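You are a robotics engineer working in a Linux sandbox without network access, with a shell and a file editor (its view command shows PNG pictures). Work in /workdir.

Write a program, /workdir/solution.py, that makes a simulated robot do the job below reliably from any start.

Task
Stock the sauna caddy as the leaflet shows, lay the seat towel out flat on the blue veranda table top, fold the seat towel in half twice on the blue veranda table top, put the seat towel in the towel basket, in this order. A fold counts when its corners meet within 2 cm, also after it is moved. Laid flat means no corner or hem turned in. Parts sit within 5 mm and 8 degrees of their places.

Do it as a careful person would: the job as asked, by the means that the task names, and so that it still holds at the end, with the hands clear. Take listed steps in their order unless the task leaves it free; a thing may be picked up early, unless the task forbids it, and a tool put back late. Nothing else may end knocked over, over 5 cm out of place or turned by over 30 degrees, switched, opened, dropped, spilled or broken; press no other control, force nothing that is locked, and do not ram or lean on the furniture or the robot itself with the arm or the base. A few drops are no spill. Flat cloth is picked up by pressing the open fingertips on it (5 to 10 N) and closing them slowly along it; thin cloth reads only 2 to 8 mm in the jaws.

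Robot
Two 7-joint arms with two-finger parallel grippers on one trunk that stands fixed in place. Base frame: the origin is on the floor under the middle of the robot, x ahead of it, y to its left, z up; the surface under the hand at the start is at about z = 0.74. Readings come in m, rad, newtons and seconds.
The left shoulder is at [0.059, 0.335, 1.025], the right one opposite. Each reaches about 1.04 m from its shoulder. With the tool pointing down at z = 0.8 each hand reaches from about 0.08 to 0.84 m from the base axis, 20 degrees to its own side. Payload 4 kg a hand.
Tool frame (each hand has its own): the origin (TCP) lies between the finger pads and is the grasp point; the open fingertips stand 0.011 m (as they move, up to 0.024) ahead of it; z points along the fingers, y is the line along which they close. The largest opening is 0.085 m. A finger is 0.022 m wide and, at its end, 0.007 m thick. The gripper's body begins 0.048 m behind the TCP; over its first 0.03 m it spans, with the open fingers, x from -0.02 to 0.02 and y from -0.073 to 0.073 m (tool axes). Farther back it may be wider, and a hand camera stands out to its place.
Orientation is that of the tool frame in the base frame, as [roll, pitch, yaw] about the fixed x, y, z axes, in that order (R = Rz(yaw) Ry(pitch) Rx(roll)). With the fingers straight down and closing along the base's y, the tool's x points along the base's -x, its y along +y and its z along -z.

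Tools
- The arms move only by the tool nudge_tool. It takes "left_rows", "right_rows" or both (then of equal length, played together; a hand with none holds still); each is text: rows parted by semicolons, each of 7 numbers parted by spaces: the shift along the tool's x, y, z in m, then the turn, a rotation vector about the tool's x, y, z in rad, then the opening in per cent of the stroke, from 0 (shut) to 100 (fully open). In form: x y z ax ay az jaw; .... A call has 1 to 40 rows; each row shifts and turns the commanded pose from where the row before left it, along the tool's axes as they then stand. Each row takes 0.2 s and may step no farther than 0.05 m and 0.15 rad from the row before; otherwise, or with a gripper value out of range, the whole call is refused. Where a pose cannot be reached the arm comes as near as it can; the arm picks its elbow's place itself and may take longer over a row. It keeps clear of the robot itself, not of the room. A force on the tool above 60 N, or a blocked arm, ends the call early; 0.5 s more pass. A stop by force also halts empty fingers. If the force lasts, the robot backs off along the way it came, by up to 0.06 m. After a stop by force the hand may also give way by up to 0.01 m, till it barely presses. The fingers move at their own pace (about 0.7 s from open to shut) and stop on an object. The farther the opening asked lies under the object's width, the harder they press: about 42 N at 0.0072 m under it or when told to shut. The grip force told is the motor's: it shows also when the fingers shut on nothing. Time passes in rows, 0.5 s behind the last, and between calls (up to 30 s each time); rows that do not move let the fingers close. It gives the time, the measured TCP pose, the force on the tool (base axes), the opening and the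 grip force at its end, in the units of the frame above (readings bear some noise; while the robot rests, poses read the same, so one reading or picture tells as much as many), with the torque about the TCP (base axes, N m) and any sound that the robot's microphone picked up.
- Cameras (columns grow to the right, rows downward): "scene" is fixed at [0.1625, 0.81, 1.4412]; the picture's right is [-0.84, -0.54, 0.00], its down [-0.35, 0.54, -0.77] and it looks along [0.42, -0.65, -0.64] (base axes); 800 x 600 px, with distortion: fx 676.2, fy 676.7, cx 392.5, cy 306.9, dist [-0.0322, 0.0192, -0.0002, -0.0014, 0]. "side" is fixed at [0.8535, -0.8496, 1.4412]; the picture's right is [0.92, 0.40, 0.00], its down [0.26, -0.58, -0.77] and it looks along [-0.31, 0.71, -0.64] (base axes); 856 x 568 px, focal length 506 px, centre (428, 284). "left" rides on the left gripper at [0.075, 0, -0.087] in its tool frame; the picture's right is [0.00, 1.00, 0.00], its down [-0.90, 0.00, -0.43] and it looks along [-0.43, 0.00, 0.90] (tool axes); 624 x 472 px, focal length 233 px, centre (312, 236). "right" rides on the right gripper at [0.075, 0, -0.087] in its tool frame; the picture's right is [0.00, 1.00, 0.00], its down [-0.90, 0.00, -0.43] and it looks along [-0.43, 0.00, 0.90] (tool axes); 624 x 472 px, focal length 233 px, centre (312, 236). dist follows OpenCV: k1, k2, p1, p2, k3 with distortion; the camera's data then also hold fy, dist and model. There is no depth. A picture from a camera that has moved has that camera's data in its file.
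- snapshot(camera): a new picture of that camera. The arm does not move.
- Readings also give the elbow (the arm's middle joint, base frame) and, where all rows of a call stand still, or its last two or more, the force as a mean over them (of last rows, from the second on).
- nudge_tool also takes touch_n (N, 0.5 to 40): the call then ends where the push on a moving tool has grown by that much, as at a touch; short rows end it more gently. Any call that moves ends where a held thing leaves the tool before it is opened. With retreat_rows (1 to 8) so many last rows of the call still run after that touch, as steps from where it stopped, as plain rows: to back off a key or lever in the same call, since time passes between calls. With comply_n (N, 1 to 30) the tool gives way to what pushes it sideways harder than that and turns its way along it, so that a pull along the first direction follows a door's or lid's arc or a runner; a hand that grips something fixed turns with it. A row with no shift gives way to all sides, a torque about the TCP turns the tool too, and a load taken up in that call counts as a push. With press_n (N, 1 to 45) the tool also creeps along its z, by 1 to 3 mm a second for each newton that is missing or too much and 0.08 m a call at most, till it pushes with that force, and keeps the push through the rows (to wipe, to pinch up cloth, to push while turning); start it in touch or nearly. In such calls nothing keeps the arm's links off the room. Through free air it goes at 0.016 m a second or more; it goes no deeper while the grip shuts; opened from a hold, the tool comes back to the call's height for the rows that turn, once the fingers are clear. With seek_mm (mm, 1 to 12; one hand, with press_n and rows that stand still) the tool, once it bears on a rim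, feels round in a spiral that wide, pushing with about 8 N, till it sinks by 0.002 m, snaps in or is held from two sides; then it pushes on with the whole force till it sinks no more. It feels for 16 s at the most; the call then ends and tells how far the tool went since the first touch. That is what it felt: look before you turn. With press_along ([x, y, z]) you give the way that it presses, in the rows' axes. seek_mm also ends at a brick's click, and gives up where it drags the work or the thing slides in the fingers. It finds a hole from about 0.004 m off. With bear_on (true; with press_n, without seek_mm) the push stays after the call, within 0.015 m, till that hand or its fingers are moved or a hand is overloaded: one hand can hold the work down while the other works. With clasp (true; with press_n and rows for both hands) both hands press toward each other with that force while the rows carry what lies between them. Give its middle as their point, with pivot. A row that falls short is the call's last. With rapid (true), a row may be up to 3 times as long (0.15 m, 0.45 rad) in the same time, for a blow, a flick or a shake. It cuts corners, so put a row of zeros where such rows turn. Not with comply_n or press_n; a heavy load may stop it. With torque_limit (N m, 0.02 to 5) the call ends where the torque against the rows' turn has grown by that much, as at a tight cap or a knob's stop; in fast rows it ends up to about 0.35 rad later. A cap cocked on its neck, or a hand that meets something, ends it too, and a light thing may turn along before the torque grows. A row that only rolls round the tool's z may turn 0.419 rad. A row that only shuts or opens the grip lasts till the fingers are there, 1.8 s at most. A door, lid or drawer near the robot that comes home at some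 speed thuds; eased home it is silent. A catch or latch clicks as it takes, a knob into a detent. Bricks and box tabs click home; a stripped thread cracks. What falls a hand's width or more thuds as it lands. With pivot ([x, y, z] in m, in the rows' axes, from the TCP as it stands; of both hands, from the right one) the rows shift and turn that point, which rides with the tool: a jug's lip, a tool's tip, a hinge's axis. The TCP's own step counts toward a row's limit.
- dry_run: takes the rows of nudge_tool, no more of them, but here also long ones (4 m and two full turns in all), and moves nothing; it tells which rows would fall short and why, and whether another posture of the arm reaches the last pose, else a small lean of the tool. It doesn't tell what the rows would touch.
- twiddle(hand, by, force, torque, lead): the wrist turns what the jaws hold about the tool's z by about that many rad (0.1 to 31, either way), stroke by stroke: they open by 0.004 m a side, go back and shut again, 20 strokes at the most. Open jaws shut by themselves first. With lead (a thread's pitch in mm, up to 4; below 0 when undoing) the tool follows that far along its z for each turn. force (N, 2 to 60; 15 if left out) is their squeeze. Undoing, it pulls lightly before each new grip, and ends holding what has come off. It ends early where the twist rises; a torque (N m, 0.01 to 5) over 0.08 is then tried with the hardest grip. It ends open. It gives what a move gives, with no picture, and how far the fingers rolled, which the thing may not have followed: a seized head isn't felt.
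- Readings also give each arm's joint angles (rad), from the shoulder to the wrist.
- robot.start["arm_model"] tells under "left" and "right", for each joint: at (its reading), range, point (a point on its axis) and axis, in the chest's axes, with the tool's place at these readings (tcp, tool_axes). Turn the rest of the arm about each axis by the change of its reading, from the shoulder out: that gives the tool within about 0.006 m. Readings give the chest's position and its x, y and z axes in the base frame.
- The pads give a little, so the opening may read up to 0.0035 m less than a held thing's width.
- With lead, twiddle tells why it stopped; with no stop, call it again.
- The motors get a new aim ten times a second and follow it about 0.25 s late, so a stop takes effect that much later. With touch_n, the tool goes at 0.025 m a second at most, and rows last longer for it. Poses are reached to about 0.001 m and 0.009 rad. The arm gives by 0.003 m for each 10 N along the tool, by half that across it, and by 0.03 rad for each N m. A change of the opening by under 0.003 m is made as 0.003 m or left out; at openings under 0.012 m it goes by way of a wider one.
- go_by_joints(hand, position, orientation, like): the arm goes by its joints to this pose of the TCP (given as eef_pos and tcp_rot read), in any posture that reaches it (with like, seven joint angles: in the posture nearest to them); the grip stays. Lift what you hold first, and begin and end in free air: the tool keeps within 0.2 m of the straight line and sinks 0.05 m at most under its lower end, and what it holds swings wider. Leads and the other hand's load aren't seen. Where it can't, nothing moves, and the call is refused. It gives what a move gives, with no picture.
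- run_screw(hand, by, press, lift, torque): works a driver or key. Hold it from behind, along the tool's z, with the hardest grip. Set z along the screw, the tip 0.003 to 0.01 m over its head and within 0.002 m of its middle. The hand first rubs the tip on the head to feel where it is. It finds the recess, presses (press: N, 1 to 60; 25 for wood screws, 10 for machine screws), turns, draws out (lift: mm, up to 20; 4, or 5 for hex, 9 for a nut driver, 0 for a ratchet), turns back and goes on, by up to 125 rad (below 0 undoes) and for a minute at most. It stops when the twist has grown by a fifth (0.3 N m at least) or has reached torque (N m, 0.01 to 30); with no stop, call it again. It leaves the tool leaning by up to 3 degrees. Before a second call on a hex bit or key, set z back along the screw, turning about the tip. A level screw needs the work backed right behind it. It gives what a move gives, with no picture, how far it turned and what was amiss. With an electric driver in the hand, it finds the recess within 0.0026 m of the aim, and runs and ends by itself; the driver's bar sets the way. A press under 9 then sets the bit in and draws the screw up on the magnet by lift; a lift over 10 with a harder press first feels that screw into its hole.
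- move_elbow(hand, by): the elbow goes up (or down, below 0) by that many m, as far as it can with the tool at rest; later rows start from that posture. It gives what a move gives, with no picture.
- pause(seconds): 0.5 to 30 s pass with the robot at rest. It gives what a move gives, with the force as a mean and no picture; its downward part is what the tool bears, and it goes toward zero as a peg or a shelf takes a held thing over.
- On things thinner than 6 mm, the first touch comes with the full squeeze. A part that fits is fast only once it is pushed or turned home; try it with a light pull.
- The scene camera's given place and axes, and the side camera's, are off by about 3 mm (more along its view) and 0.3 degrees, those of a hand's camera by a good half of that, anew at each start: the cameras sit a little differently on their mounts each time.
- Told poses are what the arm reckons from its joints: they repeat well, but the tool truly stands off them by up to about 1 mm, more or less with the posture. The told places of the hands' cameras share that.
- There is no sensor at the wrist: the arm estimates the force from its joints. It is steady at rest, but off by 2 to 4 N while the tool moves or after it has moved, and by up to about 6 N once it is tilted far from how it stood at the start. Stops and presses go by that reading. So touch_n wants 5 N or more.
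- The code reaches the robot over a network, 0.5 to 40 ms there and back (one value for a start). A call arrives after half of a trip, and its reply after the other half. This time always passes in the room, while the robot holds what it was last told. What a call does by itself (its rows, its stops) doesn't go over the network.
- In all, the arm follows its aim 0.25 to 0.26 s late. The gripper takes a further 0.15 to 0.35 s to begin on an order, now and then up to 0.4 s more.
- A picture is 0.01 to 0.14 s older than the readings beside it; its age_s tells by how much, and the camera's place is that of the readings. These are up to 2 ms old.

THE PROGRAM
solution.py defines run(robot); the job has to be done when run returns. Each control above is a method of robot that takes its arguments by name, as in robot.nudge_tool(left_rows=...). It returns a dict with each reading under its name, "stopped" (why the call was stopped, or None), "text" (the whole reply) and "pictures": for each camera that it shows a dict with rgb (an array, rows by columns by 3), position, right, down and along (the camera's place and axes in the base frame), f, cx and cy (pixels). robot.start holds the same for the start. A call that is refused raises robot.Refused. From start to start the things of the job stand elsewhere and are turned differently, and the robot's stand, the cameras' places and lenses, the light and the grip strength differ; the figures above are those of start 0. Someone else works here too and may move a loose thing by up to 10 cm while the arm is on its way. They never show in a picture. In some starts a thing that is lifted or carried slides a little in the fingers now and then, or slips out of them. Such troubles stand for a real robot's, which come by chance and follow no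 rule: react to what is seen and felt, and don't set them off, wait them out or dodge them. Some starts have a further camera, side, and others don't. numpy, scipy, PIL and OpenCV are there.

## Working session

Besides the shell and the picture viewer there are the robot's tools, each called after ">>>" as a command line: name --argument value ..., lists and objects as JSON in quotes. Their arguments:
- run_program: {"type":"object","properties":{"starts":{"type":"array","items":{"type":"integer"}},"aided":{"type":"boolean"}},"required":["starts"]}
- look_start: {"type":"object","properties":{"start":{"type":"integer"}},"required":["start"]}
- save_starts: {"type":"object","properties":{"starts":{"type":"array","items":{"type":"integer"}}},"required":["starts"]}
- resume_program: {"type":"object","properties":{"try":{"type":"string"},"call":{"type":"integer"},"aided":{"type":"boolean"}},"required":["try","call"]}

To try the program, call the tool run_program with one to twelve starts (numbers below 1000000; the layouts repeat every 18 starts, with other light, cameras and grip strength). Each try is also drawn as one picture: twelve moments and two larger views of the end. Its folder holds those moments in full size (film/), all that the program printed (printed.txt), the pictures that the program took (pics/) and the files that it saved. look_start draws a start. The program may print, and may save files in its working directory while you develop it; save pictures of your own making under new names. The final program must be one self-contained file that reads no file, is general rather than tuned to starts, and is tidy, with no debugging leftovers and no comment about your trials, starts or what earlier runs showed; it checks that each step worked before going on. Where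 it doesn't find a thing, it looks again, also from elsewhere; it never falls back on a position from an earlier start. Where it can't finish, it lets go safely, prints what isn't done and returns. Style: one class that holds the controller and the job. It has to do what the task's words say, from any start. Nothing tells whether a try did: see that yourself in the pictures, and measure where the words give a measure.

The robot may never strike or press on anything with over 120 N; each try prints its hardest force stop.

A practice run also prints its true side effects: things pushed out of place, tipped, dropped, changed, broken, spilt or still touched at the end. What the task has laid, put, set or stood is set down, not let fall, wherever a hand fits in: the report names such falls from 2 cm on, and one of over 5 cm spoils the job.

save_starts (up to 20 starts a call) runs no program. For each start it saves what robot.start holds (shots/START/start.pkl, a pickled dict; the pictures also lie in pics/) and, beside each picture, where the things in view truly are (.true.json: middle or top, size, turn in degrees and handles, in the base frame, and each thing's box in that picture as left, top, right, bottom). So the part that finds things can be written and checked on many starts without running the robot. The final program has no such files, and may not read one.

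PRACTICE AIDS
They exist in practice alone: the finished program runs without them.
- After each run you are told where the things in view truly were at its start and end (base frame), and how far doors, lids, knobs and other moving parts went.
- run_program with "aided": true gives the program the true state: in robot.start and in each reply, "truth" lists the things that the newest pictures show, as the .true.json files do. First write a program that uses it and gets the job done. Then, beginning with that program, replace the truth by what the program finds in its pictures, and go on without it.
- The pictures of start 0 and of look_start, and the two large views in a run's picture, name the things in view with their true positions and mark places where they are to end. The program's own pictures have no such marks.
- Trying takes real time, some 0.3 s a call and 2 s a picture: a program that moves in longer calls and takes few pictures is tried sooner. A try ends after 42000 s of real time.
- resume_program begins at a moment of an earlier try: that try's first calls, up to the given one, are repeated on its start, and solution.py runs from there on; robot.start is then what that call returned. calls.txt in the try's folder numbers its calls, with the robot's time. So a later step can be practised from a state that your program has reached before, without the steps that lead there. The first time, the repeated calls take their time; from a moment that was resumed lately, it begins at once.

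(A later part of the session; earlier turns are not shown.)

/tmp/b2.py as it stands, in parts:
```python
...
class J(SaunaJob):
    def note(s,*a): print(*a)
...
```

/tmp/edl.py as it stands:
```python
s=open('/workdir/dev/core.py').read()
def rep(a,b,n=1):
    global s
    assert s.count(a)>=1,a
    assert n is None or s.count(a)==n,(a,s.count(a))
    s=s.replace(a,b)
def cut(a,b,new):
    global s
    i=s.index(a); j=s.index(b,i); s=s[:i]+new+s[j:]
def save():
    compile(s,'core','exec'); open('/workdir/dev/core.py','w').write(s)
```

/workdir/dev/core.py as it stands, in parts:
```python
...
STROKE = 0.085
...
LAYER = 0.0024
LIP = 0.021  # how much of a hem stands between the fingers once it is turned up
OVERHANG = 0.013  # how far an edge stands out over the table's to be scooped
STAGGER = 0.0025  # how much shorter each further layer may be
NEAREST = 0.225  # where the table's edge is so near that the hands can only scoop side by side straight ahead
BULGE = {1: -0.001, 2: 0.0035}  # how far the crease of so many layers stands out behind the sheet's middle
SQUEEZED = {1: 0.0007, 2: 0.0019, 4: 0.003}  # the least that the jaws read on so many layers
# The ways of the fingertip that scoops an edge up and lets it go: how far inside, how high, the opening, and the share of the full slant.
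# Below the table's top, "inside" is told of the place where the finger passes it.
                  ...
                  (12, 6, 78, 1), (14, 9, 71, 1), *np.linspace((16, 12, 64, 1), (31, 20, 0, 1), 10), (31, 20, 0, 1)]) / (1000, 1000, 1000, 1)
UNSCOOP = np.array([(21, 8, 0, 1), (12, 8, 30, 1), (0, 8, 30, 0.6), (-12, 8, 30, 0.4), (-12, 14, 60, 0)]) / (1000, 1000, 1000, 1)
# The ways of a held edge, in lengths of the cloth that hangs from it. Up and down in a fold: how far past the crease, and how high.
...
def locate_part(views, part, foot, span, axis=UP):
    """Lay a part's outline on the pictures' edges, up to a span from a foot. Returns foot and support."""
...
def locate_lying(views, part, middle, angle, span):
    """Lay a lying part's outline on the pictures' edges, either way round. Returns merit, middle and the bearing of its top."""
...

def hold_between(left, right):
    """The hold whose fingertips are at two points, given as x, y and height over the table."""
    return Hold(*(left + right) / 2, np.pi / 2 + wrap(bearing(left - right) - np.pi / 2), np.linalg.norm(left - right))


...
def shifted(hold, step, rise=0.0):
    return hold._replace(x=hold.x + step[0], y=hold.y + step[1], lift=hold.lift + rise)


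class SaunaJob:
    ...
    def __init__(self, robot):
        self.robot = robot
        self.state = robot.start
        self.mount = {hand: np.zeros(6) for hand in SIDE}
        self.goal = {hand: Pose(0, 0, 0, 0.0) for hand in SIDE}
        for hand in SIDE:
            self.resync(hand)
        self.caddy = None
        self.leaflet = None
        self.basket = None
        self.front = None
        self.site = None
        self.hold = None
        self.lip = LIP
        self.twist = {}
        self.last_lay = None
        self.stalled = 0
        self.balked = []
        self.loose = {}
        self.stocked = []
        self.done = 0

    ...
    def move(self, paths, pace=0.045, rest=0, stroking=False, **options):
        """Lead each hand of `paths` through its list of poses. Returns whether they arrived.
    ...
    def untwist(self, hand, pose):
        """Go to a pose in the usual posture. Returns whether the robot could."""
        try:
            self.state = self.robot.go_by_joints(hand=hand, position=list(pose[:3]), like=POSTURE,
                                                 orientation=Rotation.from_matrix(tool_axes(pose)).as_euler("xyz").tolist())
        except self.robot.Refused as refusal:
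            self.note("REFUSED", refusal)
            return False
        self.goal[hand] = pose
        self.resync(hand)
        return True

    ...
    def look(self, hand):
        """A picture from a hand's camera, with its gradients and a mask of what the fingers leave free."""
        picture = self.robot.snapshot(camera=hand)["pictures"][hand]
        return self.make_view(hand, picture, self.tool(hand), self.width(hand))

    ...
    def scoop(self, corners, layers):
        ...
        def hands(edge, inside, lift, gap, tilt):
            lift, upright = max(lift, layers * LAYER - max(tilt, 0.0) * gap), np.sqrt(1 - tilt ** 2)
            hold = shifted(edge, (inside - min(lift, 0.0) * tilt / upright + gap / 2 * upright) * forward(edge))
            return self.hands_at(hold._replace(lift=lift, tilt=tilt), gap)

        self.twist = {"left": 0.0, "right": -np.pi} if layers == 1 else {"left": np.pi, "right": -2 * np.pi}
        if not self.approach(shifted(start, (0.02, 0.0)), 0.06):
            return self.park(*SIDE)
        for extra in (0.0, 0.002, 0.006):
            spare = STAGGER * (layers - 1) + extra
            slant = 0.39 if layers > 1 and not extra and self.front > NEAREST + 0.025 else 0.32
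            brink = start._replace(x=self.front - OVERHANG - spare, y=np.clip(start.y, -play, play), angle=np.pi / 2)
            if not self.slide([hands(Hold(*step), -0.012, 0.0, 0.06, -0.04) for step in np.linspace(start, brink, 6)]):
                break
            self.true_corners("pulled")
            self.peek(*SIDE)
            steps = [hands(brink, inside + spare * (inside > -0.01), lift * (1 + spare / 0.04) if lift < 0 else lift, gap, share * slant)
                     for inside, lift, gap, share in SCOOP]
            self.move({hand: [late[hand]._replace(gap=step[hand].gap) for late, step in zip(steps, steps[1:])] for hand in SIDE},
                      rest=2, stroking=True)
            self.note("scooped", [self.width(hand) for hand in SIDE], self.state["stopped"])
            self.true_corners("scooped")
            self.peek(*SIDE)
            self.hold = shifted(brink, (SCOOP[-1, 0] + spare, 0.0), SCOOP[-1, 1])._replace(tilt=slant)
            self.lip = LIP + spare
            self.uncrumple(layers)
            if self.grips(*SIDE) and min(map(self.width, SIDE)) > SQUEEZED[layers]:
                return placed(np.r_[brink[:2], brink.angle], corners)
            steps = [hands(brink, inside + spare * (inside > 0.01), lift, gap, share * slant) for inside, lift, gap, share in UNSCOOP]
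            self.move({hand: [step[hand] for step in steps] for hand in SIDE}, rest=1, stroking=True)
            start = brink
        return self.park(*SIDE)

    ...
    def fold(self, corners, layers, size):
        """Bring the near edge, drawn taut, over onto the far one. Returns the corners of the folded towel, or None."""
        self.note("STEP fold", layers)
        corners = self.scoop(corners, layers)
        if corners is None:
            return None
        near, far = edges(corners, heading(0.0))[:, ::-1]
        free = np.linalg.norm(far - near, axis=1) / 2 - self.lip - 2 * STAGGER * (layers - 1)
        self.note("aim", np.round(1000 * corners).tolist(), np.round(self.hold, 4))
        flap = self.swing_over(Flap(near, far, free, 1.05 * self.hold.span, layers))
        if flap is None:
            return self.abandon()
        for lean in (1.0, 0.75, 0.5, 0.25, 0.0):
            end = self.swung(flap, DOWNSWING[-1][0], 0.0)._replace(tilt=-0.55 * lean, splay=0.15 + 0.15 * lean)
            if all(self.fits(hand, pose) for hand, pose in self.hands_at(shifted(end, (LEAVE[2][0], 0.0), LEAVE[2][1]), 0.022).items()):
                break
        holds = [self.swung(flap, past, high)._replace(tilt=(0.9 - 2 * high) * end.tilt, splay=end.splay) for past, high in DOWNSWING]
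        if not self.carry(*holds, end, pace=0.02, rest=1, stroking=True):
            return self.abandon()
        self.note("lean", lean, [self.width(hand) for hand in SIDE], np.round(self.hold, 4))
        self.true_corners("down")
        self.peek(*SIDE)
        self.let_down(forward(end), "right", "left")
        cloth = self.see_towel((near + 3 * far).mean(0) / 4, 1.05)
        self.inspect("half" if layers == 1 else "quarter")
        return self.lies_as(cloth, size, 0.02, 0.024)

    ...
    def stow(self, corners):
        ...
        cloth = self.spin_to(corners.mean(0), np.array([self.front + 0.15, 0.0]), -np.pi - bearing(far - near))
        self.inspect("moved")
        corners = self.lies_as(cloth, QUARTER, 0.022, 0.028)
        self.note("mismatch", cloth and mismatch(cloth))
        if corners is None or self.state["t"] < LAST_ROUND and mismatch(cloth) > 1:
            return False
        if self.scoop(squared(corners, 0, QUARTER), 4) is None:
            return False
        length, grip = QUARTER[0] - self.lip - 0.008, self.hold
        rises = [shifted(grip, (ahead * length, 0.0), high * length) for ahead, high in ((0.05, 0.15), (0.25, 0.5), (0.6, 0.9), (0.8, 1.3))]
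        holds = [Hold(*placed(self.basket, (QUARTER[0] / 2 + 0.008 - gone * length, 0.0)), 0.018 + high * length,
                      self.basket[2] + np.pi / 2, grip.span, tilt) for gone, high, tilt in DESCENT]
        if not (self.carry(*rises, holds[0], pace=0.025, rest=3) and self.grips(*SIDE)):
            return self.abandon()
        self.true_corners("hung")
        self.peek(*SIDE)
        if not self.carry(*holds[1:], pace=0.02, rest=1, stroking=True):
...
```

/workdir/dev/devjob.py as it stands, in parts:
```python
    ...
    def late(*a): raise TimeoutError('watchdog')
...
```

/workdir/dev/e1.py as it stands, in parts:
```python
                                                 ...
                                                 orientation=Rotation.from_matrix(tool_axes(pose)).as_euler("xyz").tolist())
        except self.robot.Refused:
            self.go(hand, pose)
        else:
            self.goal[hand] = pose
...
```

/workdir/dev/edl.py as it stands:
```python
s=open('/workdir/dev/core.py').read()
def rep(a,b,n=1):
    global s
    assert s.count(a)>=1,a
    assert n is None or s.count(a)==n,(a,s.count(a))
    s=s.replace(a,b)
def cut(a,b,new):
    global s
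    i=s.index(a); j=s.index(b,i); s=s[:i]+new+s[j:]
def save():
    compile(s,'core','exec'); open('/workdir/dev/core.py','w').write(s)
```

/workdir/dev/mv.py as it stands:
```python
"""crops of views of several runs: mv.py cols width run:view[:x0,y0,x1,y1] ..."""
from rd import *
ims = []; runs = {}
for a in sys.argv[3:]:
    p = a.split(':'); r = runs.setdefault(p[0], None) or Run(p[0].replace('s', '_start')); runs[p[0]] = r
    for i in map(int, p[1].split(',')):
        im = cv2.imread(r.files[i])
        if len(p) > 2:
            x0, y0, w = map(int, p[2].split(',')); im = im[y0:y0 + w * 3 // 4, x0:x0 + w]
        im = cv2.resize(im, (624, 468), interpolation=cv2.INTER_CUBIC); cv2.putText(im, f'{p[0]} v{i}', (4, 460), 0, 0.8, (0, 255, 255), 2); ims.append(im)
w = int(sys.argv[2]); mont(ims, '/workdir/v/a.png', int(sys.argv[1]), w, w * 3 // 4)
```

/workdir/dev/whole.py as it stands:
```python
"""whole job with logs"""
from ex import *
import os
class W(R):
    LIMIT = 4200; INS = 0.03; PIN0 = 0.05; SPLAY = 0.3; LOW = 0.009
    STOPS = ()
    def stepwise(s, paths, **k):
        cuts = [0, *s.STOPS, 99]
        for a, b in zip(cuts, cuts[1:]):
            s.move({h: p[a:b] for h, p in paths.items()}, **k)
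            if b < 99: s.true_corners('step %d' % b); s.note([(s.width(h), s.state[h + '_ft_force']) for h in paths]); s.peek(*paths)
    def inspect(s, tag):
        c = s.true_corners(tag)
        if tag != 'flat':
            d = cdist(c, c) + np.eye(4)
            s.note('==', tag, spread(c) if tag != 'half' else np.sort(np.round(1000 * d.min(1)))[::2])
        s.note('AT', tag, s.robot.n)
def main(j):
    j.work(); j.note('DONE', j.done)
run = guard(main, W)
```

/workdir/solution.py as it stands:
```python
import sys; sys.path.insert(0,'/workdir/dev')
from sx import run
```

>>> resume_program --try "152_start142" --call 366 --aided true

```text
start 142: the program ran to its end; ended at 690 s after 12 calls; force stops 0; side effects: seat towel is still touched; picture: runs/159_start142/film.png
truly, at the start (base frame, m): sauna caddy middle [0.445, 0.461, 0.751], turned 91.0 degrees; brown scent bottle middle [0.456, 0.207, 0.785], turned 43.0 degrees; green scent bottle middle [0.512, 0.143, 0.785], turned -25.0 degrees; grey scent bottle middle [0.45, 0.066, 0.785], turned 73.0 degrees; foot balm pot middle [0.329, 0.277, 0.766], turned -108.0 degrees; round yellow soap middle [0.31, 0.101, 0.758], turned -97.0 degrees; round bath brush middle [0.378, 0.154, 0.773], turned 1.0 degrees; berry cordial can middle [0.502, 0.325, 0.786], turned 176.0 degrees; berry cordial can middle [0.656, -0.008, 0.786], turned 9.0 degrees; seat towel middle [0.396, -0.115, 0.759], its own corners [[0.406, -0.01, 0.741], [0.461, -0.158, 0.741], [0.342, -0.231, 0.742], [0.297, -0.064, 0.756]], 27% lying open; blue veranda table top top [0.57, -0.05, 0.74], turned -90.0 degrees; towel basket top [0.458, -0.416, 0.745], turned -84.0 degrees; sauna caddy leaflet middle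 [0.762, 0.264, 0.873], turned -91.0 degrees; towel basket middle [0.458, -0.416, 0.76], turned -84.0 degrees
truly, at the end (base frame, m): sauna caddy middle [0.445, 0.461, 0.751], turned 91.0 degrees; brown scent bottle middle [0.404, 0.427, 0.793], turned 95.0 degrees; green scent bottle middle [0.403, 0.497, 0.793], turned 40.0 degrees; grey scent bottle middle [0.479, 0.425, 0.793], turned 72.0 degrees; foot balm pot middle [0.479, 0.497, 0.774], turned -110.0 degrees; round yellow soap middle [0.557, 0.428, 0.766], turned -97.0 degrees; round bath brush middle [0.556, 0.498, 0.781], turned 1.0 degrees; berry cordial can middle [0.325, 0.495, 0.794], turned 175.0 degrees; berry cordial can middle [0.327, 0.424, 0.794], turned 7.0 degrees; seat towel middle [0.303, -0.007, 0.748], its own corners [[0.222, -0.079, 0.788], [0.222, -0.081, 0.783], [0.23, -0.082, 0.757], [0.225, -0.08, 0.784]], 22% lying open; blue veranda table top top [0.57, -0.05, 0.74], turned -90.0 degrees; towel basket top [0.458, -0.416, 0.745], turned -84.0 degrees; towel basket middle [0.458, -0.416, 0.76], turned -84.0 degrees
```

>>> resume_program --try "152_start142" --call 366 --aided true

```text
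start 142: the program ran to its end; ended at 689 s after 12 calls; force stops 0; side effects: seat towel is still touched; picture: runs/160_start142/film.png
truly, at the start (base frame, m): sauna caddy middle [0.445, 0.461, 0.751], turned 91.0 degrees; brown scent bottle middle [0.456, 0.207, 0.785], turned 43.0 degrees; green scent bottle middle [0.512, 0.143, 0.785], turned -25.0 degrees; grey scent bottle middle [0.45, 0.066, 0.785], turned 73.0 degrees; foot balm pot middle [0.329, 0.277, 0.766], turned -108.0 degrees; round yellow soap middle [0.31, 0.101, 0.758], turned -97.0 degrees; round bath brush middle [0.378, 0.154, 0.773], turned 1.0 degrees; berry cordial can middle [0.502, 0.325, 0.786], turned 176.0 degrees; berry cordial can middle [0.656, -0.008, 0.786], turned 9.0 degrees; seat towel middle [0.396, -0.115, 0.759], its own corners [[0.406, -0.01, 0.741], [0.461, -0.158, 0.741], [0.342, -0.231, 0.742], [0.297, -0.064, 0.756]], 27% lying open; blue veranda table top top [0.57, -0.05, 0.74], turned -90.0 degrees; towel basket top [0.458, -0.416, 0.745], turned -84.0 degrees; sauna caddy leaflet middle [0.762, 0.264, 0.873], turned -91.0 degrees; towel basket middle [0.458, -0.416, 0.76], turned -84.0 degrees
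truly, at the end (base frame, m): sauna caddy middle [0.445, 0.461, 0.751], turned 91.0 degrees; brown scent bottle middle [0.404, 0.427, 0.793], turned 95.0 degrees; green scent bottle middle [0.403, 0.497, 0.793], turned 40.0 degrees; grey scent bottle middle [0.479, 0.425, 0.793], turned 72.0 degrees; foot balm pot middle [0.479, 0.497, 0.774], turned -110.0 degrees; round yellow soap middle [0.557, 0.428, 0.766], turned -97.0 degrees; round bath brush middle [0.556, 0.498, 0.781], turned 1.0 degrees; berry cordial can middle [0.325, 0.495, 0.794], turned 175.0 degrees; berry cordial can middle [0.327, 0.424, 0.794], turned 7.0 degrees; seat towel middle [0.314, -0.007, 0.746], its own corners [[0.226, -0.083, 0.775], [0.227, -0.086, 0.768], [0.226, -0.083, 0.77], [0.228, -0.085, 0.771]], 24% lying open; blue veranda table top top [0.57, -0.05, 0.74], turned -90.0 degrees; towel basket top [0.458, -0.416, 0.745], turned -84.0 degrees; towel basket middle [0.458, -0.416, 0.76], turned -84.0 degrees
```

```bash
cd /workdir; for n in 158 159 160; do grep -E " C |scooped|VAR" runs/${n}_start142/log.txt | cut -c1-150; done; python3 dev/mv.py 3 400 158s142:0:222,170,180 159s142:0:222,170,180 160s142:0:222,170,180 158s142:1:222,170,180 159s142:1:222,170,180 160s142:1:222,170,180
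```

```text
[0 v-1 t663 r0] VAR {'FROM': '152_start142', 'LAYERS': 4, 'RISE': (-10, 7), 'MID': (9, 8), 'END': (25, 15), 'BIAS': 0}
[8 v-1 t684 r27] C pulled [[205, -82, 8], [210, -85, 6], [205, -81, 2], [214, -84, 8]] 0.756
[9 v-1 t690 r50] scooped [0.0042, 0.0057]
[10 v-1 t690 r51] C scooped [[226, -80, 37], [226, -83, 33], [224, -80, 32], [227, -79, 38]] 0.779
[0 v-1 t663 r0] VAR {'FROM': '152_start142', 'LAYERS': 4, 'RISE': (-10, 7), 'MID': (9, 8), 'END': (25, 15), 'BIAS': 0.004}
[8 v-1 t684 r26] C pulled [[201, -82, 7], [206, -85, 6], [200, -81, 0], [209, -84, 8]] 0.756
[9 v-1 t690 r50] scooped [0.0068, 0.0049]
[10 v-1 t690 r51] C scooped [[222, -79, 47], [222, -81, 42], [230, -82, 16], [225, -80, 43]] 0.788
[0 v-1 t663 r0] VAR {'FROM': '152_start142', 'LAYERS': 4, 'RISE': (-10, 7), 'MID': (9, 8), 'END': (25, 15), 'BIAS': -0.01}
[8 v-1 t683 r31] C pulled [[216, -83, 10], [221, -86, 8], [216, -82, 8], [224, -85, 9]] 0.756
[9 v-1 t689 r55] scooped [0.0042, 0.0046]
[10 v-1 t689 r56] C scooped [[226, -83, 34], [227, -86, 27], [226, -83, 29], [228, -85, 30]] 0.775
```

View /workdir/v/a.png

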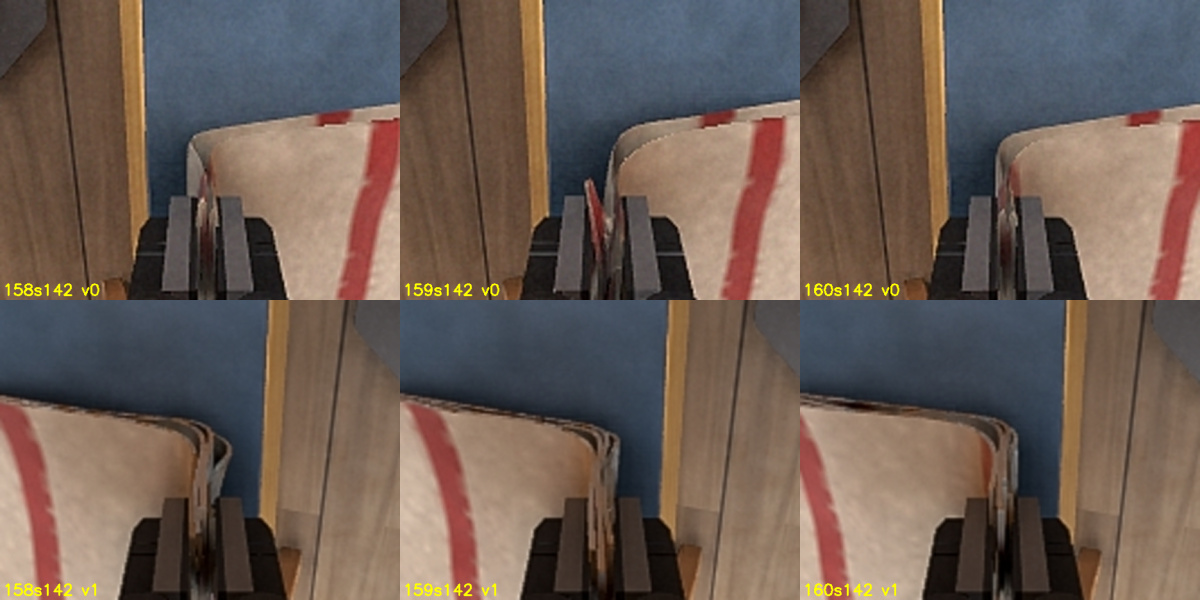

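```bash
cd /workdir; cat > dev/e_.py <<'E'
from edl import *
cut('LIP = 0.021', 'NEAREST = ', '''LIP = {1: 0.021, 2: 0.03, 4: 0.0365}  # how much length the fingers and the bend take from so many scooped layers
OVERHANG = {1: 0.013, 2: 0.0155, 4: 0.017}  # how far their edge stands out over the table's to be scooped
''')
rep('2: 0.0035}', '2: 0.0055}')
cut('# The ways of the fingertip that scoops', 'UNSCOOP =', '''# The fingertip that scoops so many layers up, as millimetres inside their edge and over the table: at its deepest (inside
# is told of where the finger passes the table's top), once it has risen, as the jaws are closing, and when they are shut.
SCOOP = {1: ((-6, -18), (10, 2), (16, 12), (31, 20)), 2: ((-3.5, -19), (12.5, 2), (18.5, 12), (33.5, 20)),
         4: ((-6, -21), (11, 2), (13, 8), (21.5, 15))}
# Its way back, in the terms of scoop_way.
''')
rep('''def hold_between(left, right):''', '''def scoop_way(layers, extra):
    """The way of the fingertip that scoops up an edge which stands out by some extra length.

    Each row tells how far it is inside, how high, the opening, and the share of the fingers' full slant."""
    dip, risen, closing, shut = np.c_[np.array(SCOOP[layers]) / 1000 + (extra, 0), (STROKE, STROKE, 0.064, 0), np.ones(4)]
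    return np.vstack([(-0.012, 0.008, 0.06, 0), (-0.012, 0.018, 0.06, 0), (-0.013, 0.004, STROKE, 1), (-0.014, *dip[1:]),
                      np.linspace(dip, risen, 6), np.linspace(risen, closing, 4)[1:3], np.linspace(closing, shut, 10), shut])


def hold_between(left, right):''')
rep('''            spare = STAGGER * (layers - 1) + extra
''', '')
rep('self.front - OVERHANG - spare', 'self.front - OVERHANG[layers] - extra')
cut('            steps = [hands(brink, inside + spare * (inside > -0.01)', '            self.move({hand: [late[hand]', '''            way = scoop_way(layers, extra) * (1, 1, 1, slant)
            steps = [hands(brink, *step) for step in way]
''')
rep('''shifted(brink, (SCOOP[-1, 0] + spare, 0.0), SCOOP[-1, 1])''', '''shifted(brink, (way[-1, 0], 0.0), way[-1, 1])''')
rep('self.lip = LIP + spare', 'self.lip = LIP[layers] + extra')
rep('self.lip = LIP\n', 'self.lip = 0.0\n')
rep('''[hands(brink, inside + spare * (inside > 0.01), lift, gap, share * slant) for inside, lift, gap, share in UNSCOOP]''', '''[hands(brink, *step) for step in UNSCOOP * (1, 1, 1, slant)]''')
rep('self.lip - 2 * STAGGER * (layers - 1)', 'self.lip')
rep('QUARTER[0] - self.lip - 0.008', 'QUARTER[0] - self.lip')
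save()
E
(cd dev && python3 e_.py && grep -n "STAGGER\|spare" core.py | head -20; sed -n 64,82p core.py; python3 ft.py 113_start58 150_start118 2>&1 | tail -5)
```

```text
756:    def spare_reach(self, hand, pose):
900:    def obstacles(self, spared):
902:        posts = [(*place, radius(part), TABLE + height(part)) for part, place in self.loose.items() if part != spared]
904:                  for part in self.stocked if part != spared]
927:            if slack > 0 and min(self.spare_reach("left", pose._replace(z=pose.z + lift)) for lift in (0.0, CARRY)) > 0:
1174:                spare = self.room(sites[:, None] + spaced(SQUARE * TOWEL[::-1], 0.02)).min(1) - (0.055, 0.08, 0.09, 0.06)
1175:                crowding = np.sum(np.minimum(spare, 0) ** 2, axis=1) + 0.02 * np.sum((sites - (0.48, 0.0)) ** 2, axis=1)
1177:                self.note("site", self.site, spare[np.argmin(crowding)])
1228:            if clear and self.spare_reach(hand, pose) > 0.012:
1241:        return self.spare_reach(hand, pose) > 0.01 and self.clearance(pose, box_points(hand_boxes(pose.gap), 0.02), posts) > 0.004
1736:            spare = (np.subtract(far, creases) - (flap.far - flap.near) / 2)[:, 0] - BULGE[flap.layers]
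1737:            self.note("raw", np.round(1000 * spare, 1))
1740:                spare[:] = spare[0] + np.clip(spare[1] + 0.004 - spare[0], -0.01, 0.01) / 4
1743:            self.note("slip", np.round(1000 * slip).tolist(), "spare", np.round(1000 * spare, 1), "free", np.round(1000 * flap.free))
1744:            flap = flap._replace(near=flap.near + slip * (1, 0), far=flap.far + slip, free=flap.free + np.clip(spare, -0.03, 0.02))
1745:            if abs(spare.mean()) + np.ptp(spare) / 4 < 0.006:
1786:        spare = self.room(spots[:, None] + spaced(SQUARE * HALF, 0.005))[..., 1:] - (0.07, 0.15, 0.04)
1787:        spot = spots[np.minimum(spare.min((1, 2)), 0).argmax()]
LEAN = 0.5  # how far the fingers lean forward as they let a pinch go, so that it unfolds outward
LAYER = 0.0024
LIP = {1: 0.021, 2: 0.03, 4: 0.0365}  # how much length the fingers and the bend take from so many scooped layers
OVERHANG = {1: 0.013, 2: 0.0155, 4: 0.017}  # how far their edge stands out over the table's to be scooped
NEAREST = 0.225  # where the table's edge is so near that the hands can only scoop side by side straight ahead
BULGE = {1: -0.001, 2: 0.0055}  # how far the crease of so many layers stands out behind the sheet's middle
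SQUEEZED = {1: 0.0007, 2: 0.0019, 4: 0.003}  # the least that the jaws read on so many layers
# The fingertip that scoops so many layers up, as millimetres inside their edge and over the table: at its deepest (inside
# is told of where the finger passes the table's top), once it has risen, as the jaws are closing, and when they are shut.
SCOOP = {1: ((-6, -18), (10, 2), (16, 12), (31, 20)), 2: ((-3.5, -19), (12.5, 2), (18.5, 12), (33.5, 20)),
         4: ((-6, -21), (11, 2), (13, 8), (21.5, 15))}
# Its way back, in the terms of scoop_way.
UNSCOOP = np.array([(21, 8, 0, 1), (12, 8, 30, 1), (0, 8, 30, 0.6), (-12, 8, 30, 0.4), (-12, 14, 60, 0)]) / (1000, 1000, 1000, 1)
# The ways of a held edge, in lengths of the cloth that hangs from it. Up and down in a fold: how far past the crease, and how high.
# A descent: how far from where it hung, how high, and the fingers' lean.
UPSWING = ((-0.8, 0.33), (-0.61, 0.56), (-0.35, 0.73), (-0.05, 0.81), (0.25, 0.8), (0.5, 0.65), (0.72, 0.44))
DOWNSWING = ((0.85, 0.28), (0.96, 0.11), (1.02, 0.02))
DESCENT = ((0, 1.3, 0), (0, 1.0, 0), (0.15, 0.92, 0), (0.45, 0.73, 0.1), (0.75, 0.44, 0.2), (0.95, 0.13, 0.35), (1.04, 0, 0.35))
LEAVE = ((0.0, 0.0), (0.012, 0.002), (0.025, 0.007), (0.028, 0.03))  # how far ahead and how high a hand goes as it lets an edge go
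113_start58 L4 0.274 y 0.0 [1.0, 1.0] [ 111  217    1 -626   48] [  26  155   12 -514   33] [  26  173   12 -638    5]
150_start118 L0 0.277 y 0.0 [1.0, 1.0] [  95  203   -9 -626   25] [  26  153   14 -510   13] [  26  173   12 -513    5]
```

```bash
cd /workdir; printf "import sys; sys.path.insert(0,'/workdir/dev')\nfrom j2 import run\n" > solution.py
echo "[dict(FROM='152_start142', DO='once again stow')]" > dev/variants.txt; echo 0 > dev/count.txt; python3 -c "import solution"; python3 dev/build.py /workdir/dev/built.py; wc -l dev/built.py; cat dev/build.py
```

```text
unused: []
1814 lines; longest 150
1813 dev/built.py
import re,sys,ast
s=open('/workdir/dev/core.py').read()
out=[l for l in s.split('\n') if not re.match(r'\s*self\.(note|tell|peek|true_corners|inspect)\(',l)]
t='\n'.join(out)
tree=ast.parse(t)
names=[n.name for n in ast.walk(tree) if isinstance(n,ast.FunctionDef)]+[x.id for n in tree.body if isinstance(n,ast.Assign) for x in n.targets if isinstance(x,ast.Name)]
print('unused:',[n for n in names if len(re.findall(r'\b'+n+r'\b',t))<2 and n not in('run','__init__')])
print(len(out),'lines; longest',max(map(len,out)))
open(sys.argv[1] if len(sys.argv)>1 else '/workdir/solution.py','w').write(t)
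```

>>> resume_program --try "152_start142" --call 272 --aided true

```text
start 142: the program ran to its end; ended at 729 s after 133 calls; force stops 0; side effects: none; picture: runs/161_start142/film.png
truly, at the start (base frame, m): sauna caddy middle [0.445, 0.461, 0.751], turned 91.0 degrees; brown scent bottle middle [0.456, 0.207, 0.785], turned 43.0 degrees; green scent bottle middle [0.512, 0.143, 0.785], turned -25.0 degrees; grey scent bottle middle [0.45, 0.066, 0.785], turned 73.0 degrees; foot balm pot middle [0.329, 0.277, 0.766], turned -108.0 degrees; round yellow soap middle [0.31, 0.101, 0.758], turned -97.0 degrees; round bath brush middle [0.378, 0.154, 0.773], turned 1.0 degrees; berry cordial can middle [0.502, 0.325, 0.786], turned 176.0 degrees; berry cordial can middle [0.656, -0.008, 0.786], turned 9.0 degrees; seat towel middle [0.396, -0.115, 0.759], its own corners [[0.406, -0.01, 0.741], [0.461, -0.158, 0.741], [0.342, -0.231, 0.742], [0.297, -0.064, 0.756]], 27% lying open; blue veranda table top top [0.57, -0.05, 0.74], turned -90.0 degrees; towel basket top [0.458, -0.416, 0.745], turned -84.0 degrees; sauna caddy leaflet middle [0.762, 0.264, 0.873], turned -91.0 degrees; towel basket middle [0.458, -0.416, 0.76], turned -84.0 degrees
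truly, at the end (base frame, m): sauna caddy middle [0.445, 0.461, 0.751], turned 91.0 degrees; brown scent bottle middle [0.404, 0.427, 0.793], turned 95.0 degrees; green scent bottle middle [0.403, 0.497, 0.793], turned 40.0 degrees; grey scent bottle middle [0.479, 0.425, 0.793], turned 72.0 degrees; foot balm pot middle [0.479, 0.497, 0.774], turned -110.0 degrees; round yellow soap middle [0.557, 0.428, 0.766], turned -97.0 degrees; round bath brush middle [0.556, 0.498, 0.781], turned 1.0 degrees; berry cordial can middle [0.325, 0.495, 0.794], turned 175.0 degrees; berry cordial can middle [0.327, 0.424, 0.794], turned 7.0 degrees; seat towel middle [0.461, -0.418, 0.749], its own corners [[0.364, -0.51, 0.752], [0.374, -0.51, 0.75], [0.37, -0.51, 0.749], [0.373, -0.51, 0.754]], 26% lying open; blue veranda table top top [0.57, -0.05, 0.74], turned -90.0 degrees; towel basket top [0.458, -0.416, 0.745], turned -84.0 degrees; towel basket middle [0.458, -0.416, 0.76], turned -84.0 degrees
```

```bash
cd /workdir; grep -E " C |scooped|==|raw|mismatch|STOWED|Error" runs/161_start142/log.txt | cut -c1-150
```

```text
[11 v0 t525 r23] C pulled [[215, 226, 0], [215, -203, 0], [550, -203, 8], [547, 224, 1]] 0.749
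[14 v2 t533 r42] scooped [0.0019, 0.0019] None
[15 v2 t533 r43] C scooped [[245, 220, 34], [241, -190, 43], [549, -203, 8], [547, 224, 1]] 0.784
[20 v6 t538 r67] raw [-0.  -1.5]
[21 v6 t538 r69] C over [[488, 232, 73], [488, -209, 89], [549, -203, 9], [547, 224, 1]] 0.84
[23 v6 t540 r79] C down [[533, 228, 12], [540, -211, 25], [551, -204, 8], [549, 224, 0]] 0.775
[28 v8 t543 r94] C let right [[533, 229, 12], [555, -194, 9], [553, -201, 8], [550, 224, 0]] 0.774
[31 v8 t546 r102] C let left [[544, 226, 13], [555, -194, 9], [553, -201, 8], [549, 224, 0]] 0.756
[39 v11 t558 r111] C half [[544, 226, 13], [555, -194, 9], [553, -201, 8], [549, 224, 0]] 0.756
[39 v11 t558 r111] == half [ 7. 14.]
[52 v12 t589 r156] C half [[242, 44, 8], [663, 44, 9], [670, 42, 8], [244, 46, 0]] 0.751
[52 v12 t589 r156] == half [7. 8.]
[60 v12 t611 r185] C pulled [[209, 41, 12], [636, 46, 9], [643, 44, 8], [213, 45, 0]] 0.753
[63 v14 t618 r207] scooped [0.0023, 0.0023] None
[64 v14 t618 r208] C scooped [[241, 36, 42], [634, 46, 9], [641, 43, 8], [241, 39, 36]] 0.783
[69 v18 t622 r236] raw [ 3.  -1.5]
[70 v18 t622 r237] C over [[562, 42, 118], [634, 46, 9], [641, 43, 8], [561, 44, 112]] 0.859
[72 v18 t625 r248] C down [[622, 38, 37], [635, 45, 12], [643, 43, 8], [621, 40, 31]] 0.778
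[77 v20 t628 r263] C let right [[622, 38, 36], [635, 46, 12], [643, 44, 8], [621, 41, 31]] 0.777
[80 v20 t632 r272] C let left [[653, 42, 9], [637, 46, 6], [643, 44, 6], [643, 43, 10]] 0.764
[87 v23 t644 r282] C quarter [[653, 42, 9], [637, 46, 6], [643, 44, 6], [643, 43, 10]] 0.764
[87 v23 t644 r282] == quarter 16
[98 v25 t670 r326] C moved [[273, -80, 7], [288, -84, 6], [282, -82, 5], [282, -80, 9]] 0.764
[98 v25 t670 r326] == moved 15
[98 v25 t670 r326] mismatch 0.2897981789740045
[106 v25 t691 r358] C pulled [[206, -79, 9], [221, -84, 7], [215, -81, 7], [216, -79, 10]] 0.764
[109 v27 t697 r382] scooped [0.0042, 0.0046] None
[110 v27 t697 r383] C scooped [[223, -79, 42], [228, -83, 24], [227, -82, 25], [225, -78, 40]] 0.783
[114 v29 t705 r425] C hung [[585, -482, 278], [584, -485, 259], [584, -484, 260], [586, -479, 275]] 1.024
[118 v31 t710 r453] C down [[390, -507, 46], [396, -510, 28], [395, -509, 29], [392, -505, 44]] 0.788
[123 v33 t712 r471] C let left [[390, -507, 46], [396, -510, 27], [395, -510, 28], [392, -505, 44]] 0.787
[126 v33 t715 r482] C let right [[364, -510, 11], [374, -510, 9], [370, -510, 8], [373, -510, 13]] 0.763
[133 v36 t729 r493] C stowed [[364, -510, 11], [374, -510, 9], [370, -510, 8], [373, -510, 13]] 0.763
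[133 v36 t729 r493] == stowed 10
[133 v36 t729 r493] mismatch 0.186885450689939
[133 v36 t729 r493] STOWED True
```

```bash
cd /workdir; sed -n '/def obstacles/,/def leaning/p' dev/built.py
```

```text
    def obstacles(self, spared):
        """All but one part, as upright posts: rows of x, y, radius, top."""
        posts = [(*place, radius(part), TABLE + height(part)) for part, place in self.loose.items() if part != spared]
        posts += [(*placed(self.caddy, part.hole), radius(part), CADDY_FLOOR + height(part))
                  for part in self.stocked if part != spared]
        posts += [(*place, 0.003, CADDY_TOP) for place in spaced(placed(self.caddy, SQUARE * CADDY_SIZE), 0.01)]
        if self.leaflet is not None:
            face = plane_grid((0.0, -0.21), (0.181, 0.211), 0.015).reshape(-1, 2)
            posts += list(np.c_[placed(self.leaflet, face), np.full(len(face), 0.01), TABLE + 0.015 + 1.45 * face[:, 0]])
        if self.basket is not None:
            posts += [(*place, 0.005, TABLE + BASKET[2]) for place in spaced(placed(self.basket, SQUARE * BASKET[:2]), 0.01)]
        return np.array(posts).reshape(-1, 4)

    def clearance(self, pose, cloud, posts):
        """The least distance between a hand's points at a pose and the posts."""
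        points = pose[:3] + cloud @ tool_axes(pose).T
        beside = np.linalg.norm(points[:, None, :2] - posts[:, :2], axis=-1) - posts[:, 2]
        return np.maximum(beside, points[:, None, 2] - posts[:, 3]).min(initial=1.0)

    def roomiest(self, part, poses):
        """Of some poses of the left hand on a part, the one with the most room and the least lean; None if none is in reach."""
        boxes, posts = hand_boxes(poses[0].gap), self.obstacles(part)
        cloud = np.vstack([box_points(boxes[:6], 0.012), box_points(boxes[6:], 0.025)])
        posts = posts[np.linalg.norm(posts[:, :2] - poses[0][:2], axis=1) < 0.25]
        best = (-np.inf, None)
        for pose in poses:
            yaw, slack = self.wrist_yaw("left", pose, pose.yaw)
            if slack > 0 and min(self.spare_reach("left", pose._replace(z=pose.z + lift)) for lift in (0.0, CARRY)) > 0:
                merit = (min(self.clearance(pose, cloud, posts), 0.018) - 0.012 * np.hypot(pose.pitch, pose.roll)
                         - 0.0008 * abs(yaw - self.goal["left"].yaw) - 0.0004 * abs(yaw - 1.5))
                if merit > best[0]:
                    best = merit, pose._replace(yaw=yaw)
        return best[1]

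    def plan_grip(self, part, foot, pitches, play):
        """The pose in which the left hand best holds a part that stands at a place."""
        levels = foot[2] + part.tips + 0.011 * np.abs(np.sin(pitches)) + tip_reach(2 * radius(part)) * np.cos(pitches)
        return self.roomiest(part, [Pose(*foot[:2], level, yaw, pitch, 0.0, 2 * (radius(part) + play))
                                    for level, pitch in zip(levels, pitches) for yaw in np.arange(0, 2 * np.pi, np.pi / 24)])

    def survey(self, turn):
        """Pictures of the table's left half; each turn takes them from other places."""
        views = []
        dx, dy = 0.05 * min(turn, 1) * heading(2.4 * turn)
        self.home("left")
        for x, y, pitch in ((0.38, 0.42, 0.2), (0.35, 0.26, 0.1), (0.38, 0.06, 0.2), (0.57, 0.1, 0.0), (0.58, 0.42, 0.0)):
            place = np.array([x + dx, y + dy])
            self.go("left", Pose(*place, 1.07, max(bearing(place - SHOULDER["left"][:2]) + 0.25, 0.0), pitch), rest=1)
            views.append(self.look("left"))
        return views

    def occupied(self, points):
        """Which table points the caddy and the leaflet take up."""
        taken = (np.abs(within(self.caddy, points)) < np.add(CADDY_SIZE, 0.03) / 2).all(-1)
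        if self.leaflet is not None:
            local = within(self.leaflet, points)
            taken |= (local[..., 0] > -0.01) & (np.abs(local[..., 1]) < LEAFLET[1] / 2)
        return taken

    def find_parts(self, views):
        """Note where the parts stand that are not yet in the caddy."""
        grid = plane_grid((0.18, -0.25), (0.9, 0.76), 0.002)
        taken = self.occupied(grid)
        guesses = []
        for part in PARTS:
            if part not in self.stocked:
                rings = ring_match(views, part, grid, 0.002) * ~taken
                best = peaks(rings, 60, 5)
                feet = raised(grid[best], TABLE)
                for foot in feet[np.argsort(-rings[best] * (0.15 + colour_match(views, part, feet)))[:5]]:
                    foot, support = locate_part(views, part, foot, 0.005)
                    guesses.append((support ** 2 * colour_match(views, part, foot[None])[0], support, part, foot[:2]))
        self.loose = {}
        for merit, support, part, place in sorted(guesses, key=lambda guess: -guess[0]):
            apart = all(np.linalg.norm(place - other) > 0.03 for other in self.loose.values())
            if part not in self.loose and apart and support > 0.3 and merit > 0.06:
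                self.loose[part] = place

    def sits(self, part, views):
        """Whether the pictures show a part in its hole."""
        foot, support = locate_part(views, part, raised(placed(self.caddy, part.hole), CADDY_FLOOR), 0.003)
        return support > 0.35 and support ** 2 * colour_match(views, part, foot[None])[0] > 0.063

    def take_stock(self, turn):
        """Find the caddy, the leaflet and the loose parts, and stand a fallen part up. Returns whether stocking can go on."""
        views = self.survey(turn)
        leaflet, contrast = find_leaflet(views)
        if contrast > 0.3:
            self.leaflet = leaflet
        caddy, support = max((self.find_caddy(view) for view in (views[0], views[-1])), key=lambda fit: fit[1])
        if support < 0.45:
            return False
        self.caddy = caddy
        if not self.mount["left"].any():
            self.calibrate([views[0], views[-1]])
            views = [remounted(view, self.mount["left"]) for view in views]
        self.find_parts(views)
        due = PARTS[len(self.stocked)]
        if len(self.loose) + len(self.stocked) < len(PARTS) and self.sits(due, views):
            self.stocked.append(due)
            self.find_parts(views)
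        return not any(self.stand_up(part, views) for part in PARTS[len(self.stocked):] if part not in self.loose)

    def holds(self, part):
        return abs(self.width("left") - 2 * radius(part) + 0.001) < 0.0035

    def hover(self, grip):
        pose, now = grip._replace(z=TALLEST + 0.045 + 0.04 * abs(grip.pitch)), self.goal["left"]
        self.go("left", now._replace(z=max(now.z, pose.z)), pose, rest=1)

    def take(self, part, grip):
        """Come down on a part, grip it and lift it. Returns the pose of the grip, or None if the hand is empty."""
        self.go("left", grip._replace(z=self.goal["left"].z - 0.015))
        if self.go("left", grip, touch_n=8):
            self.set_gap("left", 2 * radius(part) - 0.006)
            grip = self.goal["left"]
            if self.holds(part) and self.go("left", grip._replace(z=grip.z + CARRY)) and self.holds(part):
                return grip
        self.set_down(part, grip)
        return None

    def set_down(self, part, pose):
        """Carry a part, if it is still held, over a pose and lower it till it touches; then let go. Returns whether it was held."""
        now = self.goal["left"]
        path = [pose._replace(z=pose.z + lift, gap=now.gap) for lift in (CARRY, 0.035, -0.006)]
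        if self.holds(part) and self.go("left", now._replace(z=max(now.z, path[0].z)), *path[:2], rest=1):
            self.go("left", path[2], touch_n=6)
        held = self.holds(part)
        self.let_go(part)
        return held

    def stand_up(self, part, views):
        """Look for a part that has fallen over, lay it in the open, and tip it upright there. Returns whether it was found."""
        grid = plane_grid((0.2, -0.45), (0.9, 0.76), 0.008)
        bare = bareness(views, raised(grid, TABLE + radius(part)))
        broad = cv2.morphologyEx(np.uint8(bare < 0.35), cv2.MORPH_OPEN, cv2.getStructuringElement(cv2.MORPH_ELLIPSE, (17, 17))) > 0
        apart = cdist(grid.reshape(-1, 2), self.obstacles(part)[:, :2]).min(1).reshape(bare.shape) > 0.015
        on_table = (bare < 0.25) & ~broad & ~self.occupied(grid)
        on_caddy = np.all(np.abs(within(self.caddy, grid)) < np.divide(CADDY_SIZE, 2), axis=-1)
        for places, floor in ((on_table, TABLE), (on_caddy, CADDY_TOP - 0.002)):
            merit, middle, angle = find_lying(views, part, raised(grid[places & apart], floor + radius(part)))
            if merit > 0.06:
                break
        else:
            return False
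        merit, middle, angle = locate_lying(views + 3 * [self.look_down("left", middle[:2], middle[2] + 0.11)], part, middle, angle, 0.004)
        anchor = middle[:2] + (part.tips - height(part) / 2) * heading(angle)
        free = 0.008 * cv2.distanceTransform(np.uint8(bareness(views, raised(grid, TABLE)) > 0.4), cv2.DIST_L2, 3)
        spot = grid[peaks(np.minimum(free, 0.1) - 0.1 * np.linalg.norm(grid - (0.48, 0.25), axis=-1), 1, 1)][0]
        sideways = bearing(spot - SHOULDER["left"][:2]) + np.outer((1, -1), np.linspace(1.1, 2.0, 5)).ravel()
        first = self.roomiest(part, [astride(part, anchor + along * heading(angle), middle[2] - TABLE, angle + turn, *lean)
                                     for along, turn, *lean in product((0, -0.018, 0.015), (0, np.pi), (0, 0.35, -0.35), (0, 0.2, -0.2))])
        second, upright = (self.roomiest(part, [astride(part, spot, level, yaw, pitch) for yaw in sideways])
                           for level, pitch in ((radius(part), -np.pi / 4), (part.tips, np.pi / 4)))
        if first and second and upright:
            turn = second.yaw - angle
            laid = Pose(*placed(np.r_[spot, turn], first[:2] - anchor), first.z + TABLE - floor,
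                        self.wrist_yaw("left", spot, first.yaw + turn)[0], *first[4:])
            for grip, pose in ((first, laid), (second, upright)):
                self.hover(grip)
                if not (self.take(part, grip) and self.set_down(part, pose)):
                    break
        return True

    def pick(self, part):
        """Take up a standing part. Returns the pose of the grip, or None if the hand is empty."""
        foot = raised(self.loose[part], TABLE)
        grip = self.plan_grip(part, foot, (0.0, 0.2, -0.2, 0.35, -0.35), 0.008)
        if grip is None:
            return None
        self.hover(grip)
        seen, support = locate_part([self.look("left")], part, foot, 0.012)
        return self.take(part, grip._replace(x=seen[0], y=seen[1])) if support > 0.3 else None

    def check_caddy(self):
        """Look whether the caddy still stands where it stood, and follow it if it has moved a little."""
        frame, support = self.fit_caddy([self.look("left")], self.caddy, (4, 2, 1.5))
        if support > 0.4:
            self.caddy = frame
        return support > 0.25 and np.linalg.norm(frame[:2] - self.caddy[:2]) < 0.0015

    def seat(self, part, pose):
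        """Lower the held part into its hole, feeling round it if the part meets the rim."""
        hole = placed(self.caddy, part.hole)
        for offset in ((0, 0), (0.002, 0), (-0.002, 0), (0, 0.002), (0, -0.002), (0.004, 0), (-0.004, 0)):
            x, y = placed(np.r_[hole, pose.yaw], offset)
            aim = pose._replace(x=x, y=y)
            self.go("left", self.goal["left"]._replace(z=pose.z + 0.024), aim._replace(z=pose.z + 0.024), rest=1)
            self.go("left", aim._replace(z=pose.z - 0.004), touch_n=6)
            if self.tool("left")[0][2] < pose.z + 0.011:
                return True
        return False

    def let_go(self, part):
        self.set_gap("left", 2 * radius(part) + 0.008)
        self.rise("left", TALLEST + 0.045 + 0.04 * abs(self.goal["left"].pitch))

    def stock(self, part):
        """Move a part from the table to its hole. Returns whether it sits there."""
        grip = self.pick(part)
        if grip is None:
            return False
        hole = raised(placed(self.caddy, part.hole), CADDY_FLOOR)
        pose = self.plan_grip(part, hole, (grip.pitch,), 0.004)
        if pose is not None:
            pose = pose._replace(gap=grip.gap)
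            if self.go("left", pose._replace(z=grip.z + CARRY), rest=1) and self.holds(part) and self.check_caddy():
                x, y = placed(self.caddy, part.hole)
                self.go("left", pose._replace(x=x, y=y, z=pose.z + 0.035), rest=1)
                if self.holds(part) and self.check_caddy() and self.seat(part, pose):
                    self.let_go(part)
                    hole[:2] = placed(self.caddy, part.hole)
                    seen, support = locate_part([self.look("left")], part, hole, 0.006)
                    return support > 0.25
        self.set_down(part, grip)
        return False

    def stock_caddy(self):
        """Put the parts in their holes in the leaflet's order, looking anew after each setback."""
        for turn in range(10):
            if self.take_stock(turn):
                for part in PARTS[len(self.stocked):]:
                    if part not in self.loose or not self.stock(part):
                        break
                    del self.loose[part]
                    self.stocked.append(part)
                else:
                    return True
        return False

    # ---- seeing the towel ----

    def room(self, points):
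        """How far table points lie from the front edge, the basket, the caddy and the leaflet."""
        def from_box(frame, size):
            return np.linalg.norm(np.maximum(np.abs(within(frame, points)) - np.array(size[:2]) / 2, 0), axis=-1)

        stand = np.r_[placed(self.leaflet, (0.2, 0.0)), self.leaflet[2]]
        return np.stack([points[..., 0] - self.front, from_box(self.basket, BASKET), from_box(self.caddy, CADDY_SIZE),
                         from_box(stand, (0.4, LEAFLET[1]))], -1)

    def look_down(self, hand, place, z):
        """A picture of the table round a place, at which the fingers point from a height."""
        away = unit(place - SHOULDER[hand][:2])
        yaw = SIDE[hand] * max(0.0, SIDE[hand] * bearing(away) + 0.25)
        for back in np.arange(0, 0.3, 0.01):
            pose = self.leaning(hand, place - back * away, z - TABLE, yaw, STROKE)
            if (z - TABLE) * np.linalg.norm(tool_axes(pose)[:2, 2]) < back + 0.005:
                break
        self.go(hand, pose, rest=2)
        return self.look(hand)

    def find_site(self):
        """Find the basket and the table's edge, and choose where the towel is to lie. Returns whether that worked."""
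        for turn in range(4):
            shift = 0.05 * min(turn, 1) * heading(2.4 * turn)
            views = [self.look_down("right", shift + place, 1.12) for place in ((0.36, -0.2), (0.55, -0.3))]
            front, (basket, contrast) = table_front(views[0]), find_basket(views)
            if front is not None and contrast > 0.4:
                self.front, self.basket = front, basket
                sites = plane_grid((0.35, -0.25), (0.65, 0.25), 0.005).reshape(-1, 2)
                spare = self.room(sites[:, None] + spaced(SQUARE * TOWEL[::-1], 0.02)).min(1) - (0.055, 0.08, 0.09, 0.06)
                crowding = np.sum(np.minimum(spare, 0) ** 2, axis=1) + 0.02 * np.sum((sites - (0.48, 0.0)) ** 2, axis=1)
                self.site = sites[np.argmin(crowding)]
                self.park("right")
                return True
        return False

    def map_towel(self, view):
        grid = plane_grid((self.front, self.basket[1] - 0.2), (self.front + TABLE_DEPTH - 0.05, self.caddy[1] + 0.1), CELL)
        room = self.room(grid)
        blueness = sample(view["tint"], project(view, raised(grid, TABLE)))[..., 1]
        wood = cv2.dilate(np.uint8(blueness < np.percentile(blueness, 80) - 0.55), np.ones((5, 5))) > 0
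        return map_cloth(view, grid, np.all(room >= (0.005, 0.0, 0.008, 0.008), axis=-1) & ~(wood & (room[..., 1] < 0.05)))

    def see_towel(self, place, z=1.13, hand="left"):
        """Look at the towel, from higher up or farther aside until all of it shows."""
        cloth = None
        for turn in range(4):
            cloth = self.map_towel(self.look_down(hand, place + (0.01, 0.0), min(z + 0.04 * turn, 1.2)))
            if cloth is None:
                place = self.site + 0.12 * heading(2.4 * turn)
            elif cloth.cut:
                place = (cloth.outline.min(0) + cloth.outline.max(0)) / 2
            else:
                break
        return cloth

    def follow_basket(self):
        """Look where the basket stands now."""
        basket, contrast = find_basket([self.look_down("right", self.basket[:2], 1.08)], *(self.basket + np.outer((-1, 1), (0.13, 0.13, 0.6))))
        if contrast > 0.4:
            self.basket = basket

    # ---- handling the towel ----

    def leaning(self, hand, place, lift, yaw, gap, tilt=(0.0, 0.0), other=None):
```

```bash
cd /workdir; cat > dev/e_.py <<'E'
from edl import *
rep('''        except self.robot.Refused as refusal:
            self.note("REFUSED", refusal)
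''', '''        except self.robot.Refused:
            self.note("REFUSED")
''')
rep('''                    seen, support = locate_part([self.look("left")], part, hole, 0.006)
''', '''                    support = locate_part([self.look("left")], part, hole, 0.006)[1]
''')
rep('''        merit, middle, angle = locate_lying(views + 3''', '''        _, middle, angle = locate_lying(views + 3''')
save()
E
grep -n -A2 'seen, support = locate_part(\[self.look("left")\], part, hole' dev/core.py; grep -n -A1 'merit, middle, angle = locate_lying(views + 3' dev/core.py
```

```text
1122:                    seen, support = locate_part([self.look("left")], part, hole, 0.006)
1123-                    self.note("after", np.round((seen - hole) * 1000, 1), round(support, 2))
1124-                    return support > 0.25
1050:        merit, middle, angle = locate_lying(views + 3 * [self.look_down("left", middle[:2], middle[2] + 0.11)], part, middle, angle, 0.004)
1051-        self.note("lying close", merit, middle, angle)
```

```bash
cd /workdir/dev; sed -i '/self.note("after", np.round((seen - hole)/d; s/self.note("lying close", merit, middle, angle)/self.note("lying close", middle, angle)/' core.py && python3 e_.py && cd .. && python3 dev/build.py && cp dev/core.py dev/core_162.py && cp solution.py dev/solution_162.py && python3 - <<'E'
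import ast, sys
t = open('/workdir/solution.py').read(); tree = ast.parse(t)
for f in ast.walk(tree):
    if isinstance(f, ast.FunctionDef):
        st = {n.id for n in ast.walk(f) if isinstance(n, ast.Name) and isinstance(n.ctx, ast.Store)} | {a.arg for a in f.args.args}
        ld = {n.id for n in ast.walk(f) if isinstance(n, ast.Name) and isinstance(n.ctx, ast.Load)}
        if st - ld - {'_', 'self'}: print(f.name, st - ld)
import re
print([l for l in t.split('\n') if re.search(r'note\(|truth|peek|open\(|inspect|traceback|true_', l)])
attrs = set(re.findall(r'self\.(\w+)', t)); defs = set(re.findall(r'def (\w+)', t)) | set(re.findall(r'self\.(\w+) = ', t))
print(attrs - defs)
E
python3 -c "import solution"
```

```text
unused: []
1814 lines; longest 150
calibrate {'support'}
[]
set()
```

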